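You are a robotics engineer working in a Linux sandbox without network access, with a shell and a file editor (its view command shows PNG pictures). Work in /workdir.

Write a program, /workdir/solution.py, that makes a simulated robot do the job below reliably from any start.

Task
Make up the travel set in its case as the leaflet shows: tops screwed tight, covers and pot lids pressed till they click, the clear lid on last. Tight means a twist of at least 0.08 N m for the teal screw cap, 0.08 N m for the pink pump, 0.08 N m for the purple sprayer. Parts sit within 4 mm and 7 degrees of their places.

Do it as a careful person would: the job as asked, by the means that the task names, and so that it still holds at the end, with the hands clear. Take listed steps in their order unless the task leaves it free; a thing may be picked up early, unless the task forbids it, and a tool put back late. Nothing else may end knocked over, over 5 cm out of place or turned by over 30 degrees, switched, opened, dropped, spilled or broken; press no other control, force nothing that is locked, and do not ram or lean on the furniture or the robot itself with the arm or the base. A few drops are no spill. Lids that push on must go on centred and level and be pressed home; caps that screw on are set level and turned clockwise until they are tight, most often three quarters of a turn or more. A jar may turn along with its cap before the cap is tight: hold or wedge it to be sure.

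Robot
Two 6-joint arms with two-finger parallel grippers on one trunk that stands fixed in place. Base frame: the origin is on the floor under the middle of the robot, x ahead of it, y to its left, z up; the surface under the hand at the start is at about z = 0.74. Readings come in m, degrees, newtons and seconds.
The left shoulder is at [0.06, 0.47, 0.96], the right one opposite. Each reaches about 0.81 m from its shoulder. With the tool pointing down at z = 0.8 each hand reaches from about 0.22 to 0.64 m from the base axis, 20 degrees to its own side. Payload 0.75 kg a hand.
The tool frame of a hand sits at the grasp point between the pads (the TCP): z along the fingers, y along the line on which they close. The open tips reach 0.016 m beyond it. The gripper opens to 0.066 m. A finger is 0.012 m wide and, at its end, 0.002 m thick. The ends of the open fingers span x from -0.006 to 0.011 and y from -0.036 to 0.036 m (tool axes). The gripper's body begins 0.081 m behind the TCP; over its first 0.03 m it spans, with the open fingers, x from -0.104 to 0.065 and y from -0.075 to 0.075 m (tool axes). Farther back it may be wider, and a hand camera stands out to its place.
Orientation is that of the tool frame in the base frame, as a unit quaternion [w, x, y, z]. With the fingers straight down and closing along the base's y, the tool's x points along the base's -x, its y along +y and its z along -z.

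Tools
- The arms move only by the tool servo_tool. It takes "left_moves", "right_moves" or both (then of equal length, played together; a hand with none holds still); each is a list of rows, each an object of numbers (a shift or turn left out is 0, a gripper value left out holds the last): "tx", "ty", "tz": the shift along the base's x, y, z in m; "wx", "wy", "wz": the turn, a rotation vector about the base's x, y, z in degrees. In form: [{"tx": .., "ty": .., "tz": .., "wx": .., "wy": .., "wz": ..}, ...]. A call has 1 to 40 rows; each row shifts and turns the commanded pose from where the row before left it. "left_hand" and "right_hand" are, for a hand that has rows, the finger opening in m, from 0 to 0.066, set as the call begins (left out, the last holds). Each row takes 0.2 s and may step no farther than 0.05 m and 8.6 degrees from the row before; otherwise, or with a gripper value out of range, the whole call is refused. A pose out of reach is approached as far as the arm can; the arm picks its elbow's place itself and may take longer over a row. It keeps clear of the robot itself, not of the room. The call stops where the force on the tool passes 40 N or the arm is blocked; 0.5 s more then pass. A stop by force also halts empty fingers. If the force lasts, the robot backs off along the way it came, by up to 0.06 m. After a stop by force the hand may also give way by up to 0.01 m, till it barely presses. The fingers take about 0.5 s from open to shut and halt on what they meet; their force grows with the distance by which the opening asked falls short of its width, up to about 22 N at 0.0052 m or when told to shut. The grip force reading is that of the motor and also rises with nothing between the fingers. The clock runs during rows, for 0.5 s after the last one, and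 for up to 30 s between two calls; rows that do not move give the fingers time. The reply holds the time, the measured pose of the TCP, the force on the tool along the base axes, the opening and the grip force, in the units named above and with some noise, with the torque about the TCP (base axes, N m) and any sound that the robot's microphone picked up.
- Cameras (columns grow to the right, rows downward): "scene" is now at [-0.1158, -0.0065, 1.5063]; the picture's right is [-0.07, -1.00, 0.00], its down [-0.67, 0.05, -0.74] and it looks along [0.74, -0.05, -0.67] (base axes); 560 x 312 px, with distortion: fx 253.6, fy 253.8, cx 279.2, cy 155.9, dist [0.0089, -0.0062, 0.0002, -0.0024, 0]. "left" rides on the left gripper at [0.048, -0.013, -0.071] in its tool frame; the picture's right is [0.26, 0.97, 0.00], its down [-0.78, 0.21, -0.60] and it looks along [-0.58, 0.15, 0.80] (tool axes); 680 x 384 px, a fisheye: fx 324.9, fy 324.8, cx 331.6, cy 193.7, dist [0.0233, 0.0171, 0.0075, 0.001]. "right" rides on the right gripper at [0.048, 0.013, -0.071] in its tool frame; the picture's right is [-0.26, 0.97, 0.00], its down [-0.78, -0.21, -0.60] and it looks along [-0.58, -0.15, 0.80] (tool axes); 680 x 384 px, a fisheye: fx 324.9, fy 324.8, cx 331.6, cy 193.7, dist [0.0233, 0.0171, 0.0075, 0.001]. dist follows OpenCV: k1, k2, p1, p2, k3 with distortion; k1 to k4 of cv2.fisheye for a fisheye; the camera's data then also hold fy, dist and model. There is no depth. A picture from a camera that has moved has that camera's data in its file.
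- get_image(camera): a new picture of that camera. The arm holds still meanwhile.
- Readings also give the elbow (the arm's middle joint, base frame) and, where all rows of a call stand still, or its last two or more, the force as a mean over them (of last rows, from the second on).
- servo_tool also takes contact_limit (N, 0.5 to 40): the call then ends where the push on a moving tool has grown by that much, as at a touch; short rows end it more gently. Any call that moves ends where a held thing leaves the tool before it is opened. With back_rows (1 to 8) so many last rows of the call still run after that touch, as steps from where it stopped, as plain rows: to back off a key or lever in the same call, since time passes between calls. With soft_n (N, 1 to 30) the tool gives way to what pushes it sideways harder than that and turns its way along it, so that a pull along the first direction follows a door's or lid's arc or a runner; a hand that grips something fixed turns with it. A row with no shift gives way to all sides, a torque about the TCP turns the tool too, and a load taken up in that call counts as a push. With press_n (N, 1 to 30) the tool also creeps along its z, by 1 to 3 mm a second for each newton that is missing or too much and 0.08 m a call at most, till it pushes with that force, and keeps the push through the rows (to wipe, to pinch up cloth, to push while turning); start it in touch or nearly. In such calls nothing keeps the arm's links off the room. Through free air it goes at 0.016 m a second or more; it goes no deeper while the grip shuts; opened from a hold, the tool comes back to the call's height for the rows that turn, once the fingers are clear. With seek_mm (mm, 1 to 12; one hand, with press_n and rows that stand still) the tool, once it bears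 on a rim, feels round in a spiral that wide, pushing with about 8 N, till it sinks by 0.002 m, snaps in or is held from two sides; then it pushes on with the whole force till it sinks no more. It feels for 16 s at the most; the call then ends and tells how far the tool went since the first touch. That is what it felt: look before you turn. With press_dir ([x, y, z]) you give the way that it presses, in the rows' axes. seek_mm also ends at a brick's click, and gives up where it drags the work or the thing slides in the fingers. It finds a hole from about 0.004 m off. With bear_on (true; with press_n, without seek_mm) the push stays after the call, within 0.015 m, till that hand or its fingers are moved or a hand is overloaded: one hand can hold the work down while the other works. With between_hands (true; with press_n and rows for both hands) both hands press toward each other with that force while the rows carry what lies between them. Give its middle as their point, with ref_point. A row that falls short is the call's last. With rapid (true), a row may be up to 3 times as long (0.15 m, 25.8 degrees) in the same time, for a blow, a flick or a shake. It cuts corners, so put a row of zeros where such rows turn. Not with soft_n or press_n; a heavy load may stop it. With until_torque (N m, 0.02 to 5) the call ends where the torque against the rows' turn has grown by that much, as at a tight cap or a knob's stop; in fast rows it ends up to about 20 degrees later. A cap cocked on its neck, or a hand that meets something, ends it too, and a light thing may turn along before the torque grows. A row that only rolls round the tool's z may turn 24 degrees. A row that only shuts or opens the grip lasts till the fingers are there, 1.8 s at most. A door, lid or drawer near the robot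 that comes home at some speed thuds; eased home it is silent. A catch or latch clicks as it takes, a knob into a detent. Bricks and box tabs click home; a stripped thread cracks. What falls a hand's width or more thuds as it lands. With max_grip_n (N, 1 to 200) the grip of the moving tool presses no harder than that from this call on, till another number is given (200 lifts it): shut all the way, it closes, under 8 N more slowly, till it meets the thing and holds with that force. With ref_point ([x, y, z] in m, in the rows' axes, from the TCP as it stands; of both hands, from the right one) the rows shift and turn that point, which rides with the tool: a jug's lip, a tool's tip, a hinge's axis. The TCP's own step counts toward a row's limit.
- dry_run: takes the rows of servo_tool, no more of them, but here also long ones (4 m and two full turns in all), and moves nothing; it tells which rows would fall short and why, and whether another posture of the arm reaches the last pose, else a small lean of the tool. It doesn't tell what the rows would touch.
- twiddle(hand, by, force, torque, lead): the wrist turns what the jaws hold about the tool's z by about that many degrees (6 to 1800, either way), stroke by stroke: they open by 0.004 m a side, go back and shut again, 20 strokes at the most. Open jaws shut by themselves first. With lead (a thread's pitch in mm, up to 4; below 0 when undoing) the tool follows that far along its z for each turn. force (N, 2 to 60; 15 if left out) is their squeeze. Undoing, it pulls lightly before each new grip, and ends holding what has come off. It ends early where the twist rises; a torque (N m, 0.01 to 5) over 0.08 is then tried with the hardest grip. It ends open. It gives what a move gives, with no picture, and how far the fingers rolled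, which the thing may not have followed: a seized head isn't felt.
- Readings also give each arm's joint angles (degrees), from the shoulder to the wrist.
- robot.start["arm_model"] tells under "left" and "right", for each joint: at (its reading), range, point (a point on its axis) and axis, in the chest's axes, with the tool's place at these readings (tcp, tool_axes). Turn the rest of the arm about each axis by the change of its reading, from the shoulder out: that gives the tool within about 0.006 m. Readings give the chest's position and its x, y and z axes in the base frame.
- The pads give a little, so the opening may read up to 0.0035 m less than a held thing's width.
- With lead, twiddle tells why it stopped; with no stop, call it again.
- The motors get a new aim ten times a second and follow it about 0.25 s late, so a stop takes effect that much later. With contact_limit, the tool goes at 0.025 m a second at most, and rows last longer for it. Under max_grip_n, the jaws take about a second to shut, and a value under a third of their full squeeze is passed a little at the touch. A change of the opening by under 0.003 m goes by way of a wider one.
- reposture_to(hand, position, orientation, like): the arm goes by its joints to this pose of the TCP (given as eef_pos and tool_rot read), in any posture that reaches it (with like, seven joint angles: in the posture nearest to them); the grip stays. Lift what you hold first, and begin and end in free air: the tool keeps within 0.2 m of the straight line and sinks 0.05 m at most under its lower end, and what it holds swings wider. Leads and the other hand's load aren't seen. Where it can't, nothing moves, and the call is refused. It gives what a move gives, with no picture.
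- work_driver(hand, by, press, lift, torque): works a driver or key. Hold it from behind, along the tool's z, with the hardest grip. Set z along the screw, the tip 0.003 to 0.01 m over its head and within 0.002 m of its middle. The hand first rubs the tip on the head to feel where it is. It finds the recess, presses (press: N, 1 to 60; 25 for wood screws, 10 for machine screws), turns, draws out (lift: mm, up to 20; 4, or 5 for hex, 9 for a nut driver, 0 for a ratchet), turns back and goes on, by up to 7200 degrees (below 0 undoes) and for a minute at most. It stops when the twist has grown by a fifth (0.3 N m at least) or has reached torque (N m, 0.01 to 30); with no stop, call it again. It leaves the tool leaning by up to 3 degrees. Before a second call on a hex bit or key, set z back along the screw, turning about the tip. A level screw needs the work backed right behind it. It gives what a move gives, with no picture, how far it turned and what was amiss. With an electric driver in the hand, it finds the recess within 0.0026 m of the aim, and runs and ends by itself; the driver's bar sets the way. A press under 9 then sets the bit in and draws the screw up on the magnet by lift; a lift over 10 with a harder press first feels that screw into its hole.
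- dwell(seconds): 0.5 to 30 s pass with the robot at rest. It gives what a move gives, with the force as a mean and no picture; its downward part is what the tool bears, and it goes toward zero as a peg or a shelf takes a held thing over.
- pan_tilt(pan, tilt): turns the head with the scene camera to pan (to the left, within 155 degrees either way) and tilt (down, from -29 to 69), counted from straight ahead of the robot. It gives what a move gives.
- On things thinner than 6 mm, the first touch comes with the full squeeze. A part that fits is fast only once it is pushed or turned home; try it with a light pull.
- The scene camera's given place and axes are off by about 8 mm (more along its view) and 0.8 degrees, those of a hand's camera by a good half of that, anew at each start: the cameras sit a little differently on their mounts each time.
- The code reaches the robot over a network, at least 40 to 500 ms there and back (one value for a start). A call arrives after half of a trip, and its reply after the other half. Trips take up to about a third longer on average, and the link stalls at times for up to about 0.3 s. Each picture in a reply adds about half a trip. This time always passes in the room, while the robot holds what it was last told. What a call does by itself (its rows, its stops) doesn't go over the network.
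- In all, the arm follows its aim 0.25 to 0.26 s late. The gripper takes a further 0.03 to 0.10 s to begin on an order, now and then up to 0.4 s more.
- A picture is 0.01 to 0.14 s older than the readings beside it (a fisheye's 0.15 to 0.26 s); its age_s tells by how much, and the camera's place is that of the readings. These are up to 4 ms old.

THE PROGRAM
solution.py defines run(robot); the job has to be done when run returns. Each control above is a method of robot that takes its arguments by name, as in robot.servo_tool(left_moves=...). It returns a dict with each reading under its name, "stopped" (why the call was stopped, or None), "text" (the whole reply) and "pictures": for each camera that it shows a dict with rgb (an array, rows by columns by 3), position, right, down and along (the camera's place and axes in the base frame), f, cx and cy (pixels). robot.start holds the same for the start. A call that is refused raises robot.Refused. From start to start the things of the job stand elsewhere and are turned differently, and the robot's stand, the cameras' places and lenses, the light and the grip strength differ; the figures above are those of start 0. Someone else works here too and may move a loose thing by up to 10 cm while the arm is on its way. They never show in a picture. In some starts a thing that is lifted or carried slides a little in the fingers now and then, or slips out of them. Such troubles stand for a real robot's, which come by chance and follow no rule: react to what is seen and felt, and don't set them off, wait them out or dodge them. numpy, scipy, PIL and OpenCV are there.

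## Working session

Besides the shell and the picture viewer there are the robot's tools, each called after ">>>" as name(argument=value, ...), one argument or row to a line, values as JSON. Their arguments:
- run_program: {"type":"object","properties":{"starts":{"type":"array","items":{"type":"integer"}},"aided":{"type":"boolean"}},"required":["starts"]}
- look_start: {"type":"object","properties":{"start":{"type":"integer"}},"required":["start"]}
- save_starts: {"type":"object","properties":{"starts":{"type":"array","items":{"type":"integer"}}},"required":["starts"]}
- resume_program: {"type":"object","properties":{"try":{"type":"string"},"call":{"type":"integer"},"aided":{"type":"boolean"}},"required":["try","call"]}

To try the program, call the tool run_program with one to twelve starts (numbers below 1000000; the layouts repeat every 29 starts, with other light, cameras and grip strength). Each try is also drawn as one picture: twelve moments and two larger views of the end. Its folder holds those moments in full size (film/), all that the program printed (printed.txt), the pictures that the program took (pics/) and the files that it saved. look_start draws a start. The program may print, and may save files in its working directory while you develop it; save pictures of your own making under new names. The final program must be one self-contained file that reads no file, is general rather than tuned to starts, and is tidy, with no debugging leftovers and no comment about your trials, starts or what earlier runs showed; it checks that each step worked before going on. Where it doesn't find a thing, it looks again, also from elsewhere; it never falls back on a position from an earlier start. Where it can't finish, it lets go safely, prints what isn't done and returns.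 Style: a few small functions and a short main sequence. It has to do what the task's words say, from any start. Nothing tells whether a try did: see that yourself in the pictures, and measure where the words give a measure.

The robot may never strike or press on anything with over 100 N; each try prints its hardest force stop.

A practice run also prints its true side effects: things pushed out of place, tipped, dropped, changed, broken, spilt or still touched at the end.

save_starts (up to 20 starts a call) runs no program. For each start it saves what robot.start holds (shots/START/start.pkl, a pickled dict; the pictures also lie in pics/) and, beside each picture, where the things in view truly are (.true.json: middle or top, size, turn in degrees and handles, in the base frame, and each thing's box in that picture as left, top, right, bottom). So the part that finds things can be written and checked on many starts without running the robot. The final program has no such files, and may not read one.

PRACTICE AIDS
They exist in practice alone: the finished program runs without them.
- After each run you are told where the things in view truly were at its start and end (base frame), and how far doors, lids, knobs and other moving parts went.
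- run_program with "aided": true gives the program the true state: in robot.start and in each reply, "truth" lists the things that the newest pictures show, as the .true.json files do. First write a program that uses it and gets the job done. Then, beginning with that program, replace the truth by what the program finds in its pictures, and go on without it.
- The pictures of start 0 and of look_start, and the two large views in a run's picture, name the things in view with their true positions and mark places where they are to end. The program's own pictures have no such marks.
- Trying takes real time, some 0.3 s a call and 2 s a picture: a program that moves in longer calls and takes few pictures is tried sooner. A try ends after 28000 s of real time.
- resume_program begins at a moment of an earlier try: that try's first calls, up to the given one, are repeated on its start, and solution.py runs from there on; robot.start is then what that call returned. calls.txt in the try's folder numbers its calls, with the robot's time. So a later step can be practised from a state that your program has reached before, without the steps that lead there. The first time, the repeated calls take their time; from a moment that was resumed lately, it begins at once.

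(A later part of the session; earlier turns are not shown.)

```bash
cd /workdir && cat src/30_arm.py src/40_view.py
```

```text
# ---------------------------------------------------------------- the arms

ELBOW, FOREARM, HAND_LENGTH = np.array([59.55, 0, 300]), 300.0, 199.75
UPPER_ARM, ELBOW_OFFSET = norm(ELBOW), tilt(ELBOW)
REACH = 595
JOINT_LOW = np.array([-100, -60, 32, -130, 12, -168])
JOINT_HIGH = np.array([100, 67.5, 150, 130, 121, 168])
STIFFNESS = np.radians([43, 300, 300, 150, 150, 10.4])  # N m per degree
DOWN = pitch(180)


def hand_pose(place, bearing, lean=0, roll=0):
    """Fingers down, their tips then swung out by lean toward the bearing."""
    return pose(place, (0, 0, bearing)) @ pitch(180 - lean) @ spin(roll)


class Arm:
    """One arm with its camera. Joint angles and poses are true ones unless named as read."""

    def __init__(self, robot, side):
        self.robot, self.side = robot, side
        self.sense = -1 if side == "left" else 1
        start = robot.start
        self.shoulder = np.round(1000 * np.add(start["chest position"], start["arm_model"][side]["point"][1]))
        self.base, self.offsets, self.balance = pose(self.shoulder), np.zeros(6), 1
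        self.rest, self.clicked = hand_pose((300, self.shoulder[1], 1040), 0), False
        self.note(start)
        self.mount = inv(self.read_tool(self.reading)) @ camera_pose(start["pictures"][side])
        self.trail, self.goal, self.loaded = np.zeros(6), self.joints, self.joints
        self.aim = self.unchain(pose(self.chain(self.reading)[:3, 3] + (0, 0, 10)) @ DOWN)

    def chain(self, q):
        """The tool's pose from the shoulder."""
        elbow = spin(self.sense * q[0]) @ pitch(q[1]) @ pose(ELBOW, (0, q[2], 0))
        wrist = elbow @ pose((0, 0, FOREARM), (0, 0, self.sense * q[3])) @ pitch(q[4])
        return wrist @ pose((0, 0, HAND_LENGTH), (0, 0, self.sense * q[5]))

    def unchain(self, tools):
        """Joint angles for one or more poses from the shoulder; the arm is straight if it is too far."""
        wrist = tools[..., :3, 3] - HAND_LENGTH * tools[..., :3, 2]
        span = np.clip(norm(wrist, axis=-1), 10, UPPER_ARM + FOREARM - 0.01)
        lift = np.degrees(np.arccos((UPPER_ARM ** 2 + span ** 2 - FOREARM ** 2) / (2 * UPPER_ARM * span)))
        bend = np.degrees(np.arccos((span ** 2 - UPPER_ARM ** 2 - FOREARM ** 2) / (2 * UPPER_ARM * FOREARM)))
        upper, lower = tilt(wrist) - lift - ELBOW_OFFSET, bend + ELBOW_OFFSET
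        forearm = Rotation.from_euler("ZY", np.stack([heading(wrist), upper + lower], axis=-1), degrees=True)
        rest = forearm.inv().as_matrix() @ tools[..., :3, :3]
        return np.stack([self.sense * heading(wrist), upper, lower, self.sense * heading(rest[..., 2]),
                         tilt(rest[..., 2]), self.sense * heading(rest[..., 2, :] * (-1, 1, 1))], axis=-1)

    def tool_at(self, q):
        return self.base @ self.chain(q)

    def joints_for(self, tool):
        return self.unchain(inv(self.base) @ tool)

    def read_tool(self, reading):
        return pose(self.shoulder) @ self.chain(reading)

    @property
    def joints(self):
        return self.reading + self.offsets

    @property
    def tool(self):
        return self.tool_at(self.joints)

    @staticmethod
    def sag(q):
        """How far the aim has to lead each joint to bear the arm's weight."""
        upper, lower = np.sin(np.radians([q[1] + ELBOW_OFFSET, q[1] + q[2]]))
        return np.array([0, -1.11 * upper - 0.75 * lower, -0.52 * lower, 0, 0, 0])

    def friction(self, q):
        """How far each joint trails its aim when it moves."""
        return np.array([0.25, 0.17 + 0.39 * abs(self.sag(q)[1]), 0.37, 0.08, 0.08, 0.38])

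    def jacobian(self, q, point=(0, 0, 0)):
        """Shift and turn of a point of the tool (columns) for a degree of each joint (rows)."""
        here = self.tool_at(q) @ pose(point)
        return np.array([difference(self.tool_at(q + step) @ pose(point), here) for step in np.eye(6) / 100]) * 100

    def note(self, reply):
        rounded, place = np.delete(reply[self.side + "_joint angles"], 2), 1000 * np.array(reply[self.side + "_eef_pos"])
        self.reading = rounded + solve(lambda x: (self.read_tool(rounded + x)[:3, 3] - place) / 0.1, [0.03] * 6, rounds=1)[0]
        self.opening = 1000 * reply[self.side + "_grip_width"]
        self.clicked |= bool(re.search(r"heard:.*(snap|click)", reply["text"]))
        self.stopped = reply["stopped"]

    def rows_to(self, aim, pace):
        """Rows that take the aim there along a straight line of the joints."""
        count = 1
        while True:
            tools = [self.read_tool(q) for q in np.linspace(self.aim, aim, count + 1)]
            steps = np.array([difference(b, a) for a, b in zip(tools, tools[1:])])
            excess = max(norm(steps[:, :3], axis=1).max() / pace, norm(steps[:, 3:], axis=1).max() / 8.4)
            if excess <= 1:
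                self.aim = aim
                return list(steps / [1000, 1000, 1000, 1, 1, 1])
            count = max(count + 1, int(count * excess))

    def drive(self, aims=(), pace=48, opening=None, rest=0, **options):
        """Runs through the aims at so many mm a row, then stands still for so many rows."""
        lead = difference(self.chain(self.aim), self.chain(self.reading))
        steps = [step for aim in aims for step in self.rows_to(aim, pace)] + [np.zeros(6)] * rest
        rows = [dict(zip(("tx", "ty", "tz", "wx", "wy", "wz"), map(float, step))) for step in steps]
        if opening is not None:
            options[self.side + "_hand"] = min(opening, OPEN) / 1000
        for start in range(0, len(rows), 40):
            self.note(self.robot.servo_tool(**{self.side + "_moves": rows[start:start + 40]}, **options))
            if self.stopped:
                self.aim = self.unchain(nudged(self.chain(self.reading), lead))
                self.goal = self.loaded = self.joints
                if "until_torque" not in options:
                    raise Trouble(self.stopped)
                return

    def move(self, *path, push=0, **options):
        """Goes through the joint angles, leading each by what weight, friction and a push downward take."""
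        aims = []
        for q in np.clip(path, JOINT_LOW - (20, 20, 20, 40, 20, 3), JOINT_HIGH + (20, 2, 20, 40, 2, 3)):
            loaded = q - push * np.degrees(self.jacobian(q)[:, 2]) / 1000 / STIFFNESS if push else q
            self.trail = np.clip(self.trail + 8 * (loaded - self.loaded), -1, 1)
            self.goal, self.loaded = q, loaded
            aims.append(loaded - self.offsets + self.sag(q) + self.friction(q) * self.trail)
        self.drive(aims, **options)

    def line(self, start, end, step=20):
        change = difference(end, start)
        count = int(max(norm(change[:3]) / step, norm(change[3:]) / 7)) + 1
        return [self.joints_for(nudged(start, change * (k + 1) / count)) for k in range(count)]

    def glide(self, tool, step=12, **options):
        """Goes straight to a pose."""
        self.move(*self.line(self.tool_at(self.goal), tool, step), **options)

    def lowered(self, depth):
        """The pose last asked for, but this far under where the tool is."""
        tool = self.tool_at(self.goal)
        return rise(self.tool[2, 3] - depth - tool[2, 3]) @ tool

    def grip(self, opening, force=200):
        self.drive(rest=1, opening=opening, max_grip_n=force)

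    def wrist_step(self, point, shift):
        """The turn of the wrist that shifts a point of the tool sideways. The wrist has the least friction."""
        slopes = self.jacobian(self.goal, point)[3:] * (1, 1, 0.3, 0.3, 0.3, 1)
        return np.r_[0, 0, 0, np.linalg.lstsq(slopes.T, np.r_[shift[:2], 0, 0, 0, 0])[0]]

    def settle(self, tool, point=(0, 0, 0), tolerance=0.5):
        """Brings a point of the tool to its place in free air. A wag of the hand frees the joints."""
        for wag in (1.5, -1.5, 1.5, -1.5, 1.5):
            error = carry(tool, point) - carry(self.tool, point)
            if norm(error) > 2.8:
                self.glide(pose(0.8 * error) @ self.tool_at(self.goal))
            elif norm(error[:2]) > tolerance:
                self.trail[:3] = 0
                q = self.goal + self.wrist_step(point, 0.75 * error)
                self.move(q + (0, 0, 0, 0, 0, wag), q)

    def reckon_aim(self):
        """The robot does not tell its aim, and stops change it: in free air it follows from the readings."""
        error = difference(self.chain(self.reading + self.sag(self.joints) + self.friction(self.joints) * self.trail),
                           self.chain(self.aim))
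        trust = np.clip(max(norm(error[:3]) / 6, norm(error[3:]) / 2), 0.4, 1)
        self.aim = self.unchain(nudged(self.chain(self.aim), trust * error))

    def raised(self, tool, height):
        """The pose so much higher, drawn in as far as the arm's reach demands."""
        wrist = carry(rise(height) @ tool, (0, 0, -HAND_LENGTH)) - self.base[:3, 3]
        spare = np.sqrt(max(REACH ** 2 - wrist[2] ** 2, 0)) - norm(wrist[:2])
        return pose(min(spare, 0) * unit(wrist * (1, 1, 0))) @ rise(height) @ tool

    def strain(self, tools):
        """How awkward one or more poses are for the arm; inf if out of its range."""
        q = self.joints_for(tools)
        excess = [(58 - q[..., 2]) / 10, (28 - q[..., 4]) / 8, (abs(q[..., 3]) - 70) / 30, (abs(q[..., 5]) - 120) / 50]
        return np.where(np.all((q > JOINT_LOW) & (q < JOINT_HIGH), axis=-1), np.maximum(excess, 0).sum(axis=0), np.inf)

    def look(self):
        picture = self.robot.get_image(camera=self.side)["pictures"][self.side]
        view = View(picture, self.tool @ self.mount, self.balance)
        for piece in finger_pieces(self.opening):
            view.hidden |= view.cover(carry(self.tool, piece), 2)
        return view


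# ---------------------------------------------------------------- pictures

def camera_pose(picture):
    u, _, v = np.linalg.svd(np.c_[picture["right"], picture["down"], picture["along"]])
    matrix = pose(1000 * np.array(picture["position"]))
    matrix[:3, :3] = u @ v
    return matrix


def sample(image, pixels):
    return cv2.remap(image, pixels.astype(np.float32), None, cv2.INTER_LINEAR, borderMode=cv2.BORDER_REPLICATE)


def grown(mask, pixels):
    disc = cv2.getStructuringElement(cv2.MORPH_ELLIPSE, (2 * pixels + 1,) * 2)
    return cv2.dilate(mask.astype(np.uint8), disc) > 0


# Each colour's hue between the hues at which it has faded out, and its least saturation.
HUES = {"navy": (170, 224, 278, 0.13), "teal": (120, 180, 214, 0.13), "pink": (268, 336, 392, 0.085),
        "purple": (225, 256, 320, 0.1), "yellow": (36, 47, 100, 0.2), "green": (55, 104, 165, 0.13)}


class View:
    """A picture with its camera's pose and the pixels that are of no use."""

    def __init__(self, picture, camera, balance=1):
        self.raw, self.balance = np.asarray(picture["rgb"], np.uint8), balance
        self.camera, self.eye = camera, camera[:3, 3]
        self.fisheye = picture["model"] == "fisheye"
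        self.focal = np.array([picture["f"], picture["fy"]])
        self.centre = np.array([picture["cx"], picture["cy"]]) - 0.5
        self.distortion = np.array(picture["dist"], float)
        rows, columns = np.indices(self.raw.shape[:2])
        self.hidden = np.hypot(columns - self.centre[0], rows - self.centre[1]) > 1.11 * self.focal[0]
        self.hidden[:2] = self.hidden[-2:] = self.hidden[:, :2] = self.hidden[:, -2:] = True

    def project(self, points):
        local = (points - self.eye) @ self.camera[:3, :3]
        radius, k = norm(local[..., :2], axis=-1) + 1e-9, self.distortion
        if self.fisheye:
            a = np.arctan2(radius, local[..., 2])
            bent = a * (1 + a * a * (k[0] + a * a * (k[1] + a * a * (k[2] + a * a * k[3]))))
        else:
            a = np.minimum(radius / np.maximum(local[..., 2], 1), 2)
            bent = a * (1 + a * a * (k[0] + a * a * k[1]))
        return local[..., :2] * (bent / radius)[..., None] * self.focal + self.centre

    def rays(self, pixels):
        lens = cv2.fisheye if self.fisheye else cv2
        flat = ((np.reshape(pixels, (-1, 1, 2)) - self.centre) / self.focal).astype(float)
        flat = lens.undistortPoints(flat, np.eye(3), self.distortion)[:, 0]
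        return unit(np.c_[flat, np.ones(len(flat))]) @ self.camera[:3, :3].T

    def on_level(self, pixels, height):
        rays = self.rays(pixels)
        return self.eye + rays * (height - self.eye[2]) / np.minimum(rays[:, 2:], -1e-3)

    def cover(self, points, margin=0):
        """The pixels that a convex thing takes up."""
        mask = np.zeros(self.hidden.shape, np.uint8)
        corners = np.clip(self.project(points), -2000, 2000) * 16
        cv2.fillConvexPoly(mask, cv2.convexHull(corners.astype(np.int32)), 1, shift=4)
        return grown(mask, margin)

    def shows(self, pixels):
        index = np.clip(np.round(pixels), 0, np.array(self.hidden.shape[::-1]) - 1).astype(int)
        return ~self.hidden[index[..., 1], index[..., 0]]

    @property
    def rgb(self):
        return self.raw * np.float32(self.balance)

    @property
    @lru_cache(maxsize=6)
    def whiteness(self):
        return np.minimum.reduce(cv2.split(self.rgb))

    @property
    @lru_cache(maxsize=6)
    def brightness(self):
        return np.maximum.reduce(cv2.split(self.rgb))

    @lru_cache(maxsize=10)
    def tint(self, colour):
        """How much of the colour each pixel has."""
        low, hue, high = np.radians(HUES[colour][:3])
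        shares = [np.sin(np.radians([0, 120, 240]) - end) / np.sin(hue - end) for end in (low, high)]
        return np.minimum(*cv2.split(cv2.transform(self.rgb, np.array(shares)))).clip(0)

    def saturation(self, colour, points):
        pixels = self.project(points)[None]
        return sample(self.tint(colour), pixels)[0] / (sample(self.brightness, pixels)[0] + 5)

    def patches(self, colour):
        if colour == "navy":  # walls and table have its hue, but are not darker than what is round them
            around = cv2.morphologyEx(self.whiteness, cv2.MORPH_CLOSE, np.ones((71, 71)))
            return (self.tint(colour) > HUES[colour][3] * self.brightness) & (self.whiteness < 0.75 * around)
        smooth = [cv2.GaussianBlur(image, (0, 0), 0.8) for image in (self.tint(colour), self.brightness)]
        return smooth[0] > HUES[colour][3] * (smooth[1] + 25)

    def contours(self, place, solids):
        """For each solid, those of its bounding edges that none of the others crosses."""
        eye = carry(inv(place), self.eye)
        for solid in solids:
            edges = solid.contour(eye, max(1.2, solid.radius / 20))
            for other in solids:
                edges = edges if other is solid else edges[np.isinf(other.met(eye, edges[:, 0], 0.7))]
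            yield solid, edges

    def edge_pixels(self, place, edges):
        """Where edges (rows of point, tangent, outward) show, with their outward normals."""
        pixels, ahead, outside = (self.project(carry(place, edges[:, 0] + 0.1 * step))
                                  for step in (0, edges[:, 1], edges[:, 2]))
        normals = unit((ahead - pixels)[:, ::-1] * [1, -1])
        return pixels, normals * np.sign(np.sum((outside - pixels) * normals, axis=1))[:, None]

    def match(self, place, edges, image, reach, least):
        """Pairs each edge point with the nearest steep outward fall of the image."""
        pixels, normals = self.edge_pixels(place, edges)
        if not len(edges):
            return Matches(self, edges[:, 0], pixels, normals, 0)
        steps = np.arange(-reach - 2, reach + 2.1, 0.5)
        lines = pixels[:, None] + normals[:, None] * steps[:, None]
        along = normals[:, None, ::-1] * [1, -1]
        profile = sum(sample(image, lines + k * along) for k in (-1, 0, 1)) / 3
        fall = -2 * ndimage.gaussian_filter1d(profile, 1.5, axis=1, order=1)
        fall = fall if fall.ndim == 2 else norm(fall, axis=2)
        before, here, after, steps = fall[:, 3:-5], fall[:, 4:-4], fall[:, 5:-3], steps[4:-4]
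        merit = here * (here >= before) * (here > after) * (here > least) * np.exp(-0.5 * (steps / reach) ** 2)
        merit *= self.shows(lines[:, 4:-4])
        best = np.arange(len(pixels)), merit.argmax(axis=1)
        bow = np.minimum(before[best] - 2 * here[best] + after[best], -1e-6)
        found = pixels + normals * (steps[best[1]] + 0.25 * (before[best] - after[best]) / bow)[:, None]
        shown = self.shows(pixels)
        good = shown & (merit[best] > 0)
        return Matches(self, edges[good, 0], found[good], normals[good], int(shown.sum()))


@dataclass
class Matches:
    view: View
    points: np.ndarray
    pixels: np.ndarray
    normals: np.ndarray
    sought: int

    def errors(self, place):
        return np.sum((self.view.project(carry(place, self.points)) - self.pixels) * self.normals, axis=1)


@dataclass
class Fit:
    place: np.ndarray
    share: float  # of the edge points sought, those that agree
    count: int
    information: np.ndarray


def fit_edges(find_matches, guess, spread, reaches, pivot=None):
    """Moves a pose about a pivot till its edges lie on those in the pictures, searching ever more narrowly."""
    pivot = pose(guess[:3, 3]) if pivot is None else pivot
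    offset = inv(pivot) @ guess
    change = np.zeros(7)  # the last entry: how far all edges bleed outward, in pixels

    def moved(x):
        return pivot @ pose(x[:3], x[3:6]) @ offset

    def residual(x):
        place = moved(x)
        return np.concatenate([group.errors(place) for group in groups] + [[]]) + x[6]

    for reach in reaches:
        groups = [group for group in find_matches(moved(change), reach) if group.sought]
        change, errors, information = solve(residual, np.r_[spread, 0.15], change, max(0.4, reach / 4), 3)
    count = int(np.sum(np.abs(errors) < max(0.9, 0.45 * reaches[-1])))
    return Fit(moved(change), count / max(1, sum(group.sought for group in groups)), count, information[:6, :6])


def rough_fit(view, guess, edges, image, reach):
    """Slides, turns and scales the edges' picture to where it fits best; gives that pose."""
    slope = np.stack(np.gradient(cv2.GaussianBlur(image, (0, 0), 2.5))[::-1], axis=-1)
    slope *= (~view.hidden / (norm(slope, axis=2) + 4))[..., None]
    pixels, normals = view.edge_pixels(guess, edges)
    middle, limit = pixels.mean(axis=0), np.array(image.shape[::-1]) - 1
    shifts = np.mgrid[-reach:reach + 1:3, -reach:reach + 1:3].reshape(2, -1).T
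    trials = []
    for angle, size in itertools.product((-6, -3, 0, 3, 6), (0.92, 0.96, 1, 1.04, 1.08)):
        shape = (pixels - middle) @ spin(angle)[:2, :2] * size + middle
        index = np.clip(np.round(shape).astype(int) + shifts[:, None], 0, limit)
        scores = -np.einsum("spk,pk->s", slope[index[..., 1], index[..., 0]], normals)
        trials.append((scores.max(), shape + shifts[scores.argmax()]))
    best = max(trials, key=first)[1]
    change = solve(lambda x: (view.project(carry(nudged(guess, x), edges[:, 0])) - best).ravel() / 10,
                   (30, 30, 30, 3, 3, 3))[0]
    return nudged(guess, change)
```

```bash
cd /workdir && cat src/50_calibrate.py src/60_scene.py
```

```text
# ---------------------------------------------------------------- the case and the calibration

def spot_case(view):
    """The case's rough pose and how well it matches, from a plan view of the picture."""
    cell = 4
    grid = np.mgrid[150:900:cell, -600:700:cell, DECK:DECK + 1].squeeze().transpose(1, 2, 0)
    plan = sample(view.whiteness, view.project(grid))
    trials = []
    for angle in range(0, 360, 5):
        template = np.zeros((57, 57), np.float32)
        for shape, shade in [((59, 86), 1.0)] + [(cutout, 0.3) for cutout in CASE_CUTOUTS]:
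            corners = carry(spin(angle), outline(*shape)[:, 0])[:, 1::-1] / cell + 28
            cv2.fillConvexPoly(template, np.round(corners * 16).astype(np.int32), shade, shift=4)
        _, score, _, (column, row) = cv2.minMaxLoc(cv2.matchTemplate(plan, template, cv2.TM_CCOEFF_NORMED))
        trials.append((score, pose(grid[row + 28, column + 28], (0, 0, angle))))
    return max(trials, key=first)


def colour_balance(views, case):
    """Gains that give the felt in front of the case its known colour."""
    felt = carry(case, np.mgrid[-180:-90:10, -200:200:10, FELT - DECK:FELT - DECK + 1].reshape(3, -1).T)
    colours = np.concatenate([sample(view.rgb, view.project(felt)[None])[0, view.shows(view.project(felt))] for view in views])
    return np.array([1.03, 1, 0.94]) / np.median((colours + 1) / (colours[:, 1:2] + 1), axis=0)


def whitening(fit, noise):
    return np.linalg.cholesky(inv(inv(fit.information) + np.diag(np.square(noise)))).T


class Calibration:
    """Finds an arm's joint offsets, the pose of its base and that of its camera on the hand."""

    SPREAD = (1, 0.5, 0.6, 2, 2, 2) + (15, 15, 1.5, 0.3, 0.3, 1) + (4, 4, 4, 0.5, 0.5, 0.5)

    def __init__(self, arm, scene):
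        self.arm, self.scene, self.case, self.given_mount = arm, scene, scene.case, arm.mount
        self.values, self.sightings, self.fingers = np.zeros(18), [], None
        self.views, self.readings = [], []

    def unpack(self, x):
        return x[:6], nudged(pose(self.arm.shoulder), x[6:12]), nudged(self.given_mount, x[12:])

    def residual(self, x):
        offsets, base, mount = self.unpack(x)
        errors = [weights @ difference(base @ self.arm.chain(reading + offsets) @ mount @ seen, self.case)
                  for reading, seen, weights in self.sightings]
        if self.fingers:
            seen, weights = self.fingers
            errors.append(weights @ twist(mount @ seen))
        return np.concatenate(errors)

    def update(self):
        self.values = solve(self.residual, self.SPREAD, self.values, scale=4)[0]
        self.arm.offsets, self.arm.base, self.arm.mount = self.unpack(self.values)
        for view, reading in zip(self.views, self.readings):
            view.camera[:] = self.arm.tool_at(reading + self.arm.offsets) @ self.arm.mount

    def sight_case(self, search=0):
        """Takes a picture and uses it if the case shows within so many pixels of where it is expected."""
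        view = self.arm.look()
        view.hidden = grown(view.hidden, 8 if search else 0)
        self.views.append(view)
        self.readings.append(self.arm.reading)
        guess = rough_fit(view, self.case, CASE_EDGES[::3], view.whiteness, search) if search else self.case
        fit = self.scene.fit_case(view, guess, (20, 20, 20, 5, 5, 5), (6, 4, 3, 2, 1.5))
        if fit.share > 0.6 and fit.count > 180:
            weights = whitening(fit, (0.2, 0.2, 0.25, 0.07, 0.07, 0.07))
            self.sightings.append((self.arm.reading, inv(view.camera) @ fit.place, weights))
            self.update()

    def sight_fingers(self):
        """In the mean of the pictures the room blurs away and the fingers stay."""
        darkness = -sum(view.rgb.mean(axis=2) for view in self.views) / len(self.views)
        view, edges = View(self.arm.robot.start["pictures"][self.arm.side], self.arm.mount), finger_edges(OPEN)
        fit = fit_edges(lambda place, reach: [view.match(place, edges, darkness, reach, 3)],
                        np.eye(4), (1.5, 1.5, 1.5, 0.5, 0.5, 3), (14, 8, 4, 2))
        if fit.share > 0.6:
            self.fingers = inv(view.camera) @ fit.place, whitening(fit, (0.15, 0.15, 0.2, 0.05, 0.05, 0.05))
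            self.update()


def viewpoint(arm, target, distance, swing, lean, roll):
    """Joint angles that show the target just beyond the fingertips, or None if there are none."""
    bearing = heading(target - arm.shoulder) + swing
    for more in range(0, 50, 4):
        tool = hand_pose((0, 0, 0), bearing, lean + more, roll)
        tool[:3, 3] = target - tool[:3, :3] @ (arm.mount[:3, 3] + distance * unit(np.array([-0.3, -0.12 * arm.sense, 1])))
        q = arm.joints_for(tool)
        if np.all((q > JOINT_LOW) & (q < JOINT_HIGH)):
            return q
    return None


def calibrate(arm, scene):
    calibration, case = Calibration(arm, scene), scene.case
    for distance, swing, lean, roll in ((270, 0, 0, 0), (290, -55, 28, 0), (340, 0, 35, 15), (290, 55, 28, 0),
                                        (255, 40, 15, 110), (270, -10, 35, 120), (290, 0, 10, 10),
                                        (270, -10, 30, -90), (255, -30, 5, -120)):
        q = viewpoint(arm, case[:3, 3], distance, arm.sense * swing, lean, arm.sense * roll)
        if q is not None:
            arm.move(q, opening=OPEN, rest=2)
            calibration.sight_case(66 if len(calibration.sightings) < 3 else 24)
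    if len(calibration.sightings) < 5:
        raise Trouble(f"the {arm.side} camera does not make out the case")
    calibration.sight_fingers()
    arm.balance = colour_balance(calibration.views, case)
    for view in calibration.views:
        view.balance = arm.balance
    return calibration


# ---------------------------------------------------------------- what is where

class Scene:
    """What is known of the things on the table."""

    def __init__(self, case, sheet):
        self.case, self.sheet, self.parts = case, sheet, leaflet()
        self.board = case @ pose((-40, 0, FELT - DECK))

    @property
    def missing(self):
        return [part for part in self.parts if part.place is None]

    def lacks(self, colour):
        return [part for part in self.missing if part.colour == colour]

    def move_case(self, case):
        self.case = pose(np.r_[case[:2, 3], DECK], (0, 0, heading(case[:, 0])))
        for part in self.parts:
            part.place = self.case @ part.seat if part.seated else part.place

    def furniture(self):
        return [(self.board, solid) for solid in FIXTURES] + [(self.sheet, SHEET_BODY), (np.eye(4), TRUNK)]

    def bodies(self, but=()):
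        """Pose and solid of everything that stands on the table."""
        things = [(part.place, solid) for part in self.parts if part.place is not None and part not in but for solid in part.kind.bodies]
        return things + [(self.case, solid) for solid in CASE_BODIES if solid not in but] + self.furniture()

    def floor(self, points, margin=0):
        """The height of the table or the board under the points."""
        on_board = np.all(np.abs(local(self.board, points)[..., :2]) < np.add(BOARD_HALVES, margin), axis=-1)
        return np.where(on_board, FELT, TABLE)

    def headroom(self, points, margin=0):
        return (points[..., 2] - self.floor(points, margin)).min(axis=-1)

    def gaps(self, points, but=(), far=20):
        """How near the points come to each of the things about them."""
        low, high, gaps = points.min(axis=0), points.max(axis=0), [far]
        for place, solid in self.bodies(but):
            middle = carry(place, solid.middle)
            if norm(middle - np.clip(middle, low, high)) < solid.radius + far:
                gaps.append(solid.gap(local(place, points), far))
        return np.array(gaps)

    def clear(self, points, but, margin):
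        """Whether the points keep off everything, and stay above whatever has not been found."""
        unseen = max([part.kind.bodies[-1].high[2] for part in self.missing], default=0)
        return points[:, 2].min() > FELT + unseen + margin and self.gaps(points, but, margin).min() >= margin

    def in_sight(self, view, points, but):
        seen, bodies = view.shows(view.project(points)), self.bodies(but)
        middles = np.array([carry(place, solid.middle) for place, solid in bodies]) - view.eye
        misses = np.sum(middles ** 2, axis=1) - (unit(points - view.eye) @ middles.T).max(axis=0, initial=0) ** 2
        for miss, (place, solid) in zip(misses, bodies):
            if miss < solid.radius ** 2 and seen.any():
                seen[seen] = solid.met(local(place, view.eye), local(place, points[seen]), 0.5) > 1
        return seen

    def fit_case(self, view, guess, spread, reaches):
        edges = CASE_EDGES[self.in_sight(view, carry(self.case, CASE_EDGES[:, 0]), CASE_BODIES + self.parts[-1:])]
        return fit_edges(lambda place, reach: [view.match(place, edges, view.whiteness, reach, 4)], guess, spread, reaches)

    def fit_sheet(self, views):
        views = sorted(views, key=lambda view: -view.shows(view.project(carry(self.sheet, SHEET_EDGES[:, 0]))).sum())[:6]
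        self.sheet = fit_edges(lambda place, reach: [view.match(place, SHEET_EDGES, view.whiteness, reach, 8) for view in views],
                               self.sheet, (20, 20, 0.01, 0.01, 0.01, 3), (20, 12, 6, 3)).place

    def fit(self, part, views, guess, spread, reaches, pivot=None):
        """Fits a part's pose to the pictures. The spread holds for the pivot's frame, else for its middle."""
        pivot = pose(carry(guess, part.kind.middle)) if pivot is None else pivot

        def find(place, reach):
            matches = []
            for view in views:
                solids, edges = zip(*view.contours(place, part.kind.solids))
                seen = self.in_sight(view, carry(place, np.concatenate(edges)[:, 0]), [part])
                for solid, own, shown in zip(solids, edges, np.split(seen, np.cumsum([len(own) for own in edges]))):
                    image = solid.shade * view.whiteness if solid.shade else view.tint(part.colour)
                    matches.append(view.match(place, own[shown], image, reach, 2))
            return matches

        fit = fit_edges(find, guess, spread, reaches, pivot)
        fit.share /= 0.8 if part.kind is CLEAR_LID else 1  # not all of its edges show
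        return fit

    def fit_resting(self, part, views, guess, reaches):
        """Fits a part that rests somewhere. If it is nearly flat on an even floor, it is quite so."""
        fit, kind = self.fit(part, views, guess, (8, 8, 5 if len(views) > 2 else 0.3, 8, 8, 15), reaches), part.kind
        corners, up = carry(fit.place, kind.corners), fit.place[2, :3]
        even = self.floor(corners, 3).max() == self.floor(corners, -3).min()
        flat = up * (np.abs(up) > (0.18 if even else 2 / kind.bodies[0].radius))
        place = fit.place @ pose(kind.middle, np.degrees(np.cross(flat, up))) @ pose(-kind.middle)
        hover = self.headroom(carry(place, kind.corners), -3)
        if hover > 4:
            return fit
        return self.fit(part, views, rise(-hover) @ place, (3, 3, 0.01, 0.01, 0.01, 3), reaches[-2:])


def spot_sheet(view, case):
    """The pose behind the case at which the leaflet's outline stands out most."""
    shifts, trials = np.mgrid[110:260:4, -160:220:4, 0:1].reshape(3, -1).T[:, None], []
    for yaw in range(-16, 17, 2):
        place = case @ pose((0, 0, TABLE - DECK), (0, 0, yaw))
        inside, outside = (sample(view.whiteness, view.project(carry(place, SHEET_EDGES[:, 0] + step * SHEET_EDGES[:, 2]) + shifts))
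                           for step in (-8, 8))
        scores = (inside - outside).mean(axis=1)
        trials.append((scores.max(), pose(shifts[scores.argmax(), 0]) @ place))
    return max(trials, key=first)[1]


# ---------------------------------------------------------------- telling the parts

def blobs(scene, views, colour):
    """The patches of a colour that no known thing accounts for, the largest first."""
    known = [carry(part.place, solid.points) for part in scene.parts if part.colour == colour and part.place is not None
             for solid in part.kind.solids if solid.shade < 1]
    if colour in CASE_MARKS:
        known.append(carry(scene.case @ pose(CASE_MARKS[colour] + (0,)), ring(0, 8, 18, 0)))
    found = []
    for view in views:
        mask = view.patches(colour) & ~view.hidden
        for points in known:
            mask &= ~view.cover(points, 3)
        mask = cv2.morphologyEx(mask.astype(np.uint8), cv2.MORPH_OPEN, np.ones((3, 3)))
        for blob in cv2.findContours(mask, cv2.RETR_EXTERNAL, cv2.CHAIN_APPROX_SIMPLE)[0]:
            if cv2.contourArea(blob) > (150 if view.fisheye else 15):
                feet = view.on_level(blob, TABLE)
                printed = any(solid.met(local(place, view.eye), local(place, feet), 3).max() < 1 for place, solid in scene.furniture())
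                if (colour == "navy" or not printed) and scene.floor(spot_of(view, blob[:, 0], colour), 220) == FELT:
                    found.append((view, blob[:, 0]))
    return sorted(found, key=lambda pair: -cv2.contourArea(pair[1]))


def spot_of(view, blob, colour):
    """About where the thing that a blob shows is."""
    return view.on_level(blob.mean(axis=0), FELT + (CLEAR_LID.middle[2] if colour == "navy" else 20))[0]


def leads(scene, views, colour):
    """Spots worth a closer look for the missing parts of a colour, the likeliest first."""
    found = blobs(scene, views, colour) if scene.lacks(colour) else []
    spots = np.array([spot_of(view, blob, colour) for view, blob in found])
    weights = np.array([1 + 3 * any(guesses(scene, part.kind, *pair) for part in scene.lacks(colour)) for pair in found])
    while weights.any():
        near = norm(spots - spots[:, None], axis=2) < 50
        best = np.argmax(near @ weights + weights)
        weights[near[best]] = 0
        yield spots[best]


def guesses(scene, kind, view, blob):
    """The resting poses whose silhouettes are most like the blob."""
    corner, size = np.reshape(cv2.boundingRect(blob), (2, 2)) + [[-20], [40]]
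    wanted = cv2.fillPoly(np.zeros(size[::-1], np.uint8), [blob - corner], 1)
    middle, trials = np.argwhere(wanted).mean(axis=0)[::-1] + corner, []
    for angle in kind.tilts:
        rest = kind.resting((0, 0, 0), angle, 0)
        height = carry(rest, kind.middle)[2]
        on_case = CASE_BODIES[0].gap(local(scene.case, view.on_level(middle, DECK + height)) - (0, 0, height + 1)) < 0
        level = DECK if on_case else scene.floor(view.on_level(middle, FELT + height)[0])
        spot = view.on_level(middle, level + height)[0] - (0, 0, height)
        for yaw in range(0, 360 if angle % 180 else {BOTTLE: 90, CLEAR_LID: 180}.get(kind, 1), 15 if angle else 6):
            place, drawn = pose(spot, (0, 0, yaw)) @ rest, np.zeros_like(wanted)
            for solid in kind.solids[:1 if kind.shell else 2]:
                pixels = np.round(view.project(carry(place, solid.points)) - corner)
                cv2.fillConvexPoly(drawn, cv2.convexHull(pixels.astype(np.int32)), 1)
            trials.append((np.sum(drawn & wanted) / np.sum(drawn | wanted), place))
    chosen, least = [], max(0.66, max(trials, key=first)[0] - 0.14)
    for likeness, place in sorted(trials, key=first, reverse=True):
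        if likeness > least and all(place[:3, 2] @ other[:3, 2] < 0.5 for _, other in chosen):
            chosen.append((likeness, place))
    return chosen[:5]


def witnesses(scene, part, views, place):
    """The nearest few pictures that would show the part at that place."""
    middle = carry(place, [part.kind.middle])
    nearest = sorted((view for view in views if view.fisheye), key=lambda view: norm(view.eye - middle))
    return list(itertools.islice((view for view in nearest if scene.in_sight(view, middle, [part])[0]), 4))


def explain(scene, parts, views, view, blob):
    """Fits of the parts to a blob, the likeliest tried first, till one is convincing."""
    trials = [(likeness, guess, part) for part in parts for likeness, guess in guesses(scene, part.kind, view, blob)]
    for _, guess, part in sorted(trials, key=first, reverse=True):
        nearest = witnesses(scene, part, views, guess)
        if len(nearest) > 1:
            fit = scene.fit_resting(part, nearest, guess, (12, 8, 5, 3, 3))
            yield fit, part
            if fit.share > 0.93:
                return


def recognise(scene, colour, views):
    """Looks for the missing parts of a colour in the pictures and notes the poses of those that show."""
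    parts, finds = scene.lacks(colour), []
    for view, blob in blobs(scene, views, colour) if parts else ():
        sure = {part: view.project(carry(fit.place, part.kind.middle)) for fit, part in finds if fit.share > 0.85}
        if all(cv2.pointPolygonTest(blob, pixel, True) < -3 for pixel in sure.values()) and len(finds) < 40:
            finds += explain(scene, [part for part in parts if part not in sure], views, view, blob)
    for fit, part in sorted(finds, key=lambda find: -find[0].share):
        if part.place is None and fit.share > 0.65 and scene.gaps(carry(fit.place, [part.kind.middle]), CASE_BODIES).min() > 5:
            place, lead = likeliest_way_round(scene, part, views, fit.place)
            part.place = scene.fit_resting(part, witnesses(scene, part, views, place), place, (5, 3, 2)).place
            part.doubtful = lead < 0.4 or fit.share < 0.8
    return finds


def label_clue(scene, part, view, place):
    """Above zero if the bottle's label shows on the side where this pose has it, below if that is plain."""
    face = place @ pose((17.4, 0, 45))
    points, eye = carry(face, np.mgrid[0:1, -8:9:4, -8:9:4].reshape(3, -1).T), local(face, view.eye)
    if unit(eye)[0] < 0.3 or norm(eye) > 450 or not scene.in_sight(view, points, [part]).all():
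        return 0
    return 0.5 - np.mean(view.saturation(part.colour, points) > 1.8 * HUES[part.colour][3])


def mouth_clue(scene, part, view, place):
    """Above zero if a round part's upper end looks as it should at this pose: open for a pot, else closed."""
    radius, _, length = part.kind.solids[-1].high
    top = place @ rise(length)
    inside, rim = (np.concatenate([ring(0, *[share * radius] * 3) for share in shares]) for shares in ((0.3, 0.6), (0.87,)))
    eye = local(top, view.eye)
    if unit(eye)[2] < 0.3 or norm(eye) > 450 or scene.in_sight(view, carry(top, inside), [part]).mean() < 0.9:
        return 0
    middle, edge, bottom = (sample(view.brightness, view.project(points)[None]) + 1
                            for points in (carry(top, inside), carry(top, rim), carry(place, inside)))
    if part.kind is not COVER:
        closed = np.percentile(middle, 20) / np.median(edge) / 0.72
    elif abs(place[2, 2]) > 0.7:  # a cover is see-through: its closed end catches the light, and its mouth is paler
        closed = np.median(middle) / np.median(bottom)
    else:
        near, far = (np.median(view.saturation(part.colour, carry(end, inside))) + 0.01 for end in (top, place))
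        closed = near / far / 1.13
    return np.clip(np.log(closed), -0.35, 0.35) * (-1 if part.kind is POT else 1) * unit(eye)[2] * 400 / max(norm(eye), 200)


def likeliest_way_round(scene, part, views, place):
    """Of the poses with the same outline, the one that the pictures speak for, and its lead over the next."""
    if part.kind in (PUMP, CLEAR_LID):
        return place, 1
    if part.kind is BOTTLE:
        clue, places = label_clue, [place @ spin(90 * side) for side in range(4)]
    else:
        clue, places = mouth_clue, [place, place @ part.kind.turned_over]
    clues = [0.1 * place[2, 2] + sum(clue(scene, part, view, place) for view in views) for place in places]
    return places[np.argmax(clues)], np.diff(np.sort(clues))[-1]
```

```bash
cd /workdir && cat src/70_plan.py src/80_look.py
```

```text
# ---------------------------------------------------------------- planning

HANDLING = 5  # the cost of picking a part up once more
HAND_CORNERS = HAND_BODY[ConvexHull(HAND_BODY).vertices]
STAR = np.r_[np.eye(3), -np.eye(3)]


def arm_points(arm, tool, opening):
    """Points on the hand, the lower forearm and the elbow."""
    q, wrist = arm.joints_for(tool), carry(tool, (0, 0, -HAND_LENGTH))
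    elbow = carry(arm.base @ spin(arm.sense * q[0]) @ pitch(q[1]), ELBOW)
    forearm = np.linspace(wrist, elbow, 10)[1:5, None] + 36 * STAR
    return np.r_[carry(tool, hand_points(opening)), forearm.reshape(-1, 3), elbow + STAR * (100, 100, 0)]


def crowding(gaps):
    return np.where(gaps < 1.5, np.inf, (np.maximum(12 - gaps, 0) / 4) ** 2)


def lean_of(tools):
    return tilt(-tools[..., :3, 2])


class Site:
    """A place at which a part is taken up or set down, with the cost of each arm's each hold there.

    The costs leave out the things round about until they are checked."""

    def __init__(self, scene, arms, part, place, lift=12, cost=0):
        self.scene, self.arms, self.part, self.checked = scene, arms, part, set()
        self.grips, holds = part.kind.holds
        self.tools = (place if part.kind.period else place @ spin(heading(place[2]))) @ holds
        self.costs = np.full((len(arms),) + holds.shape[:2], np.inf)
        usable = np.nonzero(lean_of(self.tools) < 76)
        tools = self.tools[usable]
        corners = np.array([np.r_[HAND_CORNERS, finger_corners(grip.opening)] for grip in self.grips])[usable[0]]
        headroom = scene.headroom(corners @ tools[:, :3, :3].transpose(0, 2, 1) + tools[:, None, :3, 3], 2)
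        cost = cost + (lean_of(tools) / 30) ** 2 + crowding(3 * headroom + 2)
        for costs, arm in zip(self.costs, arms):
            costs[usable] = cost + np.max([arm.strain(poses) for poses in (tools, rise(lift) @ tools, tools @ rise(-40))], axis=0)

    def best(self, way):
        """The index of the cheapest hold among those of one arm that come to the same."""
        arm, way = np.unravel_index(way, self.costs.shape[:2])
        return arm, way, self.costs[arm, way].argmin()

    def check(self, index):
        arm, tool, opening = self.arms[index[0]], self.tools[index[1:]], self.grips[index[1]].opening
        extra = 0
        for back, opening in ((0, opening), (20, opening), (40, OPEN), (90, OPEN)):
            if extra < np.inf:
                extra = max(extra, crowding(self.scene.gaps(arm_points(arm, tool @ rise(-back), opening), [self.part], 12)).sum())
        self.costs[index] += extra
        self.checked.add(index)


@dataclass
class Transfer:
    arm: Arm
    grip: Grip
    hold: np.ndarray  # the tool's pose on the part
    goal: np.ndarray  # the part's pose afterwards
    final: bool
    cost: float


def stages(scene, arms, part):
    """Roomy sites on the board at which the part can be set down for a new grip."""
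    kind, radius = part.kind, part.kind.bodies[0].radius
    spots = carry(scene.board, np.mgrid[-140:141:20, -360:361:20, 0:1].reshape(3, -1).T)
    spots = spots[scene.floor(spots, -radius) == FELT]
    room = np.array([scene.gaps(np.array([spot + (0, 0, 10)]), [part], radius + 70).min() for spot in spots])
    rolls = (0, 90, 180, 270) if kind is BOTTLE else (0,)
    rests = [(0, yaw, 0) for yaw in range(0, kind.period or 1, 30)]
    rests += [(angle, yaw, roll) for angle in kind.tilts[1:2] for yaw in range(0, 360, 45) for roll in rolls]
    for handy in ((380, 0, FELT), (370, 220, FELT), (370, -220, FELT)):
        spot = spots[np.argmax(room - 0.25 * norm(spots - handy, axis=1))]
        for angle, yaw, roll in rests:
            place = kind.resting(spot, angle, yaw) @ spin(roll)
            if scene.gaps(carry(place, kind.skin), [part]).min() > 8:
                yield Site(scene, arms, part, place, cost=angle / 90)


def cheapest_transfer(sites, ends):
    """The first transfer on the cheapest route from the first site to one of the ends, or None."""
    costs = np.array([site.costs.min(axis=2).ravel() for site in sites])
    links = np.array([(costs + row).min(axis=1) for row in costs]) + HANDLING
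    while True:
        totals, following, _ = dijkstra(links, indices=ends, return_predecessors=True, min_only=True)
        if totals[0] == np.inf:
            return None
        holds, here = [], 0
        while here not in ends:
            way = np.argmin(costs[here] + costs[following[here]])
            holds += [(at, sites[at].best(way)) for at in (here, following[here])]
            here = following[here]
        unchecked = [(at, index) for at, index in holds if index not in sites[at].checked]
        if not unchecked:
            (_, taken), (at, left) = holds[:2]
            source = sites[0]
            hold = inv(source.part.place) @ source.tools[taken[1:]]
            return Transfer(source.arms[taken[0]], source.grips[taken[1]], hold, sites[at].tools[left[1:]] @ inv(hold), at in ends, totals[0])
        for at, index in unchecked:
            sites[at].check(index)
            costs[at] = sites[at].costs.min(axis=2).ravel()
            links[at] = links[:, at] = (costs + costs[at]).min(axis=1) + HANDLING


def plan_transfer(scene, arms, part):
    """The next move that takes the part toward its seat, or None if there is no way to take hold of it."""
    ends = [Site(scene, arms, part, part.place), Site(scene, arms, part, scene.case @ part.seat, part.kind.lead + 6)]
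    return cheapest_transfer(ends + list(stages(scene, arms, part)), [1])


def plan_stroke(scene, arms, part):
    """The arm, and its tool's poses on the seated top, for the longest clockwise stroke."""
    strokes = []
    for arm, lean in itertools.product(arms, range(0, 51, 10)):
        holds = np.array([hold_at(14, bearing, lean) for bearing in range(450, -90, -6)])
        joints, strains = arm.joints_for(part.place @ holds), arm.strain(part.place @ holds)
        run = []
        for k, tool in enumerate(part.place @ holds):
            free = strains[k] < 4 and scene.gaps(arm_points(arm, tool, 42), [part]).min() > 5
            run = run[-27:] + [k] if free and np.abs(joints[k] - joints[k - 1]).max() < 20 else []
            strokes.append((len(run) - lean / 10 - strains[run].sum() / 4, arm, holds[run]))
    _, arm, holds = max(strokes, key=first)
    if len(holds) < 4:
        raise Trouble(f"no room to turn the {part.name}")
    return arm, holds


def plan_path(scene, arm, tool, load=None, held=None):
    """Joint angles that lead up, over everything and down to the pose."""
    ends = arm.tool_at(arm.goal), tool

    def clear(q):
        here = arm.tool_at(q)
        points = arm_points(arm, here, OPEN)
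        return scene.clear(np.r_[points, carry(here @ held, load.kind.skin)] if load else points, [load], 15)

    for height in range(800, 1101, 20):
        tops = [arm.raised(end, max(0, height - end[2, 3])) for end in ends]
        start, end = np.clip([arm.joints_for(top) for top in tops], JOINT_LOW - 2, JOINT_HIGH + 2)
        if all(map(clear, np.linspace(start, end, 2 + int(np.abs((end - start) / (2, 3, 3, 6, 6, 10)).max())))):
            break
    up, down = arm.line(ends[0], tops[0], 45)[:-1], arm.line(tops[1], tool, 45)
    return (up + [start] if height > ends[0][2, 3] else []) + [end] + (down if height > tool[2, 3] else [])


def plan_view(scene, arms, working, target, offset):
    """The arm and its pose that put a camera nearest to the offset from the target, looking at it."""
    options = []
    for arm, drawn in itertools.product(arms, range(0, 400, 25)):
        eye = target + offset + drawn * (unit((arm.shoulder - target - offset) * (1, 1, 0)) + (0, 0, 0.3))
        aimed = hand_pose(eye, heading(target - eye), tilt(eye - target))
        tools = np.array([aimed @ spin(roll) @ pitch(27) @ pose(-arm.mount[:3, 3]) for roll in range(0, 360, 20)])
        costs = drawn / 25 + arm.strain(tools) / 2 + np.abs(arm.joints_for(tools) - arm.goal).max(axis=1) / 100 + 3 * (arm is not working)
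        options += [(cost, arm, tool) for cost, tool in zip(costs, tools) if cost < np.inf]
    for _, arm, tool in sorted(options, key=first):
        if scene.clear(arm_points(arm, tool, OPEN), (), 25):
            return arm, tool
    raise Trouble("no place to look from")


# ---------------------------------------------------------------- moving about and looking

class Scout:
    """Moves the arms about the table, one at a time, and finds the things on it."""

    def __init__(self, robot):
        self.robot, self.arms = robot, [Arm(robot, side) for side in ("left", "right")]
        self.arm = self.arms[0]  # the one at work
        self.scene, self.load, self.held = None, None, None  # the part in its hand, and that part's pose from the tool

    def travel(self, arm, tool, **options):
        if arm is not self.arm:
            self.withdraw()
        self.arm = arm
        arm.move(*plan_path(self.scene, arm, tool, self.load, self.held), pace=36 if self.load else 48, **options)
        arm.reckon_aim()

    def withdraw(self):
        self.travel(self.arm, self.arm.rest)

    def look_at(self, target, offset):
        """Takes a camera to about that offset from the target."""
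        self.travel(*plan_view(self.scene, self.arms, self.arm, target, offset), opening=OPEN, rest=2)

    def look_round(self, target, yaw=0):
        views = []
        for side in range(4):
            self.look_at(target, carry(spin(yaw + 90 * side), (120, 0, 200)))
            views.append(self.arm.look())
        return views

    def overview(self):
        picture = self.robot.get_image(camera="scene")["pictures"]["scene"]
        return View(picture, camera_pose(picture))

    def find_case(self):
        """Sets up the scene from the head's camera. Returns the picture."""
        for arm in self.arms:
            arm.move(arm.joints_for(arm.rest))
        for pan, down in ((0, 52), (12, 48), (-12, 48), (0, 42)):
            self.robot.pan_tilt(pan=pan, tilt=down)
            view = self.overview()
            likeness, case = spot_case(view)
            if likeness > 0.5:
                self.scene, view.balance = Scene(case, spot_sheet(view, case)), colour_balance([view], case)
                return view
        raise Trouble("the case is not to be seen")

    def sweep(self, arm, shift=0):
        """Takes a camera over that arm's half of the table, and yields at each stop."""
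        for row, x in enumerate((190, 30, -130)):
            for y in (100, 270, 440)[::(-1) ** row]:
                self.look_at(carry(self.scene.board, (x - shift, -arm.sense * (y + shift), 0)), (0, arm.sense * shift, 310))
                yield

    def get_bearings(self):
        """Finds the case, calibrates both arms by it and takes stock of the table."""
        overview, calibrations = self.find_case(), {}
        for arm in self.arms:
            self.travel(arm, arm.rest)
            calibrations[arm] = calibrate(arm, self.scene)
        for arm in reversed(self.arms):
            for _ in self.sweep(arm):
                calibrations[self.arm].sight_case()
        views = [view for calibration in calibrations.values() for view in calibration.views]
        self.scene.fit_sheet(views)
        self.take_stock(views + [overview])

    def take_stock(self, views):
        """Tells the missing parts in the pictures, with a closer look at whatever is unclear."""
        scene = self.scene
        for colour in HUES:
            recognise(scene, colour, views)
        for colour in HUES:
            for spot in itertools.islice(leads(scene, views, colour), 3):
                if scene.lacks(colour):
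                    views += self.look_round(spot)
                    recognise(scene, colour, views)
        for part in scene.parts:
            if part.place is not None and part.doubtful:
                views += self.look_round(part.middle, heading(part.place[:, 0 if abs(part.place[2, 2]) > 0.7 else 2]))
                part.lose()
                recognise(scene, part.colour, views)
                part.doubtful = False

    def search(self, part):
        """Looks for a part where it was last, then all over the table."""
        views = []
        if part.last_seen is not None:
            views += self.look_round(part.last_seen)
            self.take_stock(views)
        for shift, arm in itertools.product((0, 70), sorted(self.arms, key=lambda arm: arm is not self.arm)):
            if part.place is None:
                views += [self.arm.look() for _ in self.sweep(arm, shift)]
                self.take_stock(views)
        if part.place is None:
            raise Trouble(f"the {part.name} is not to be found")
```

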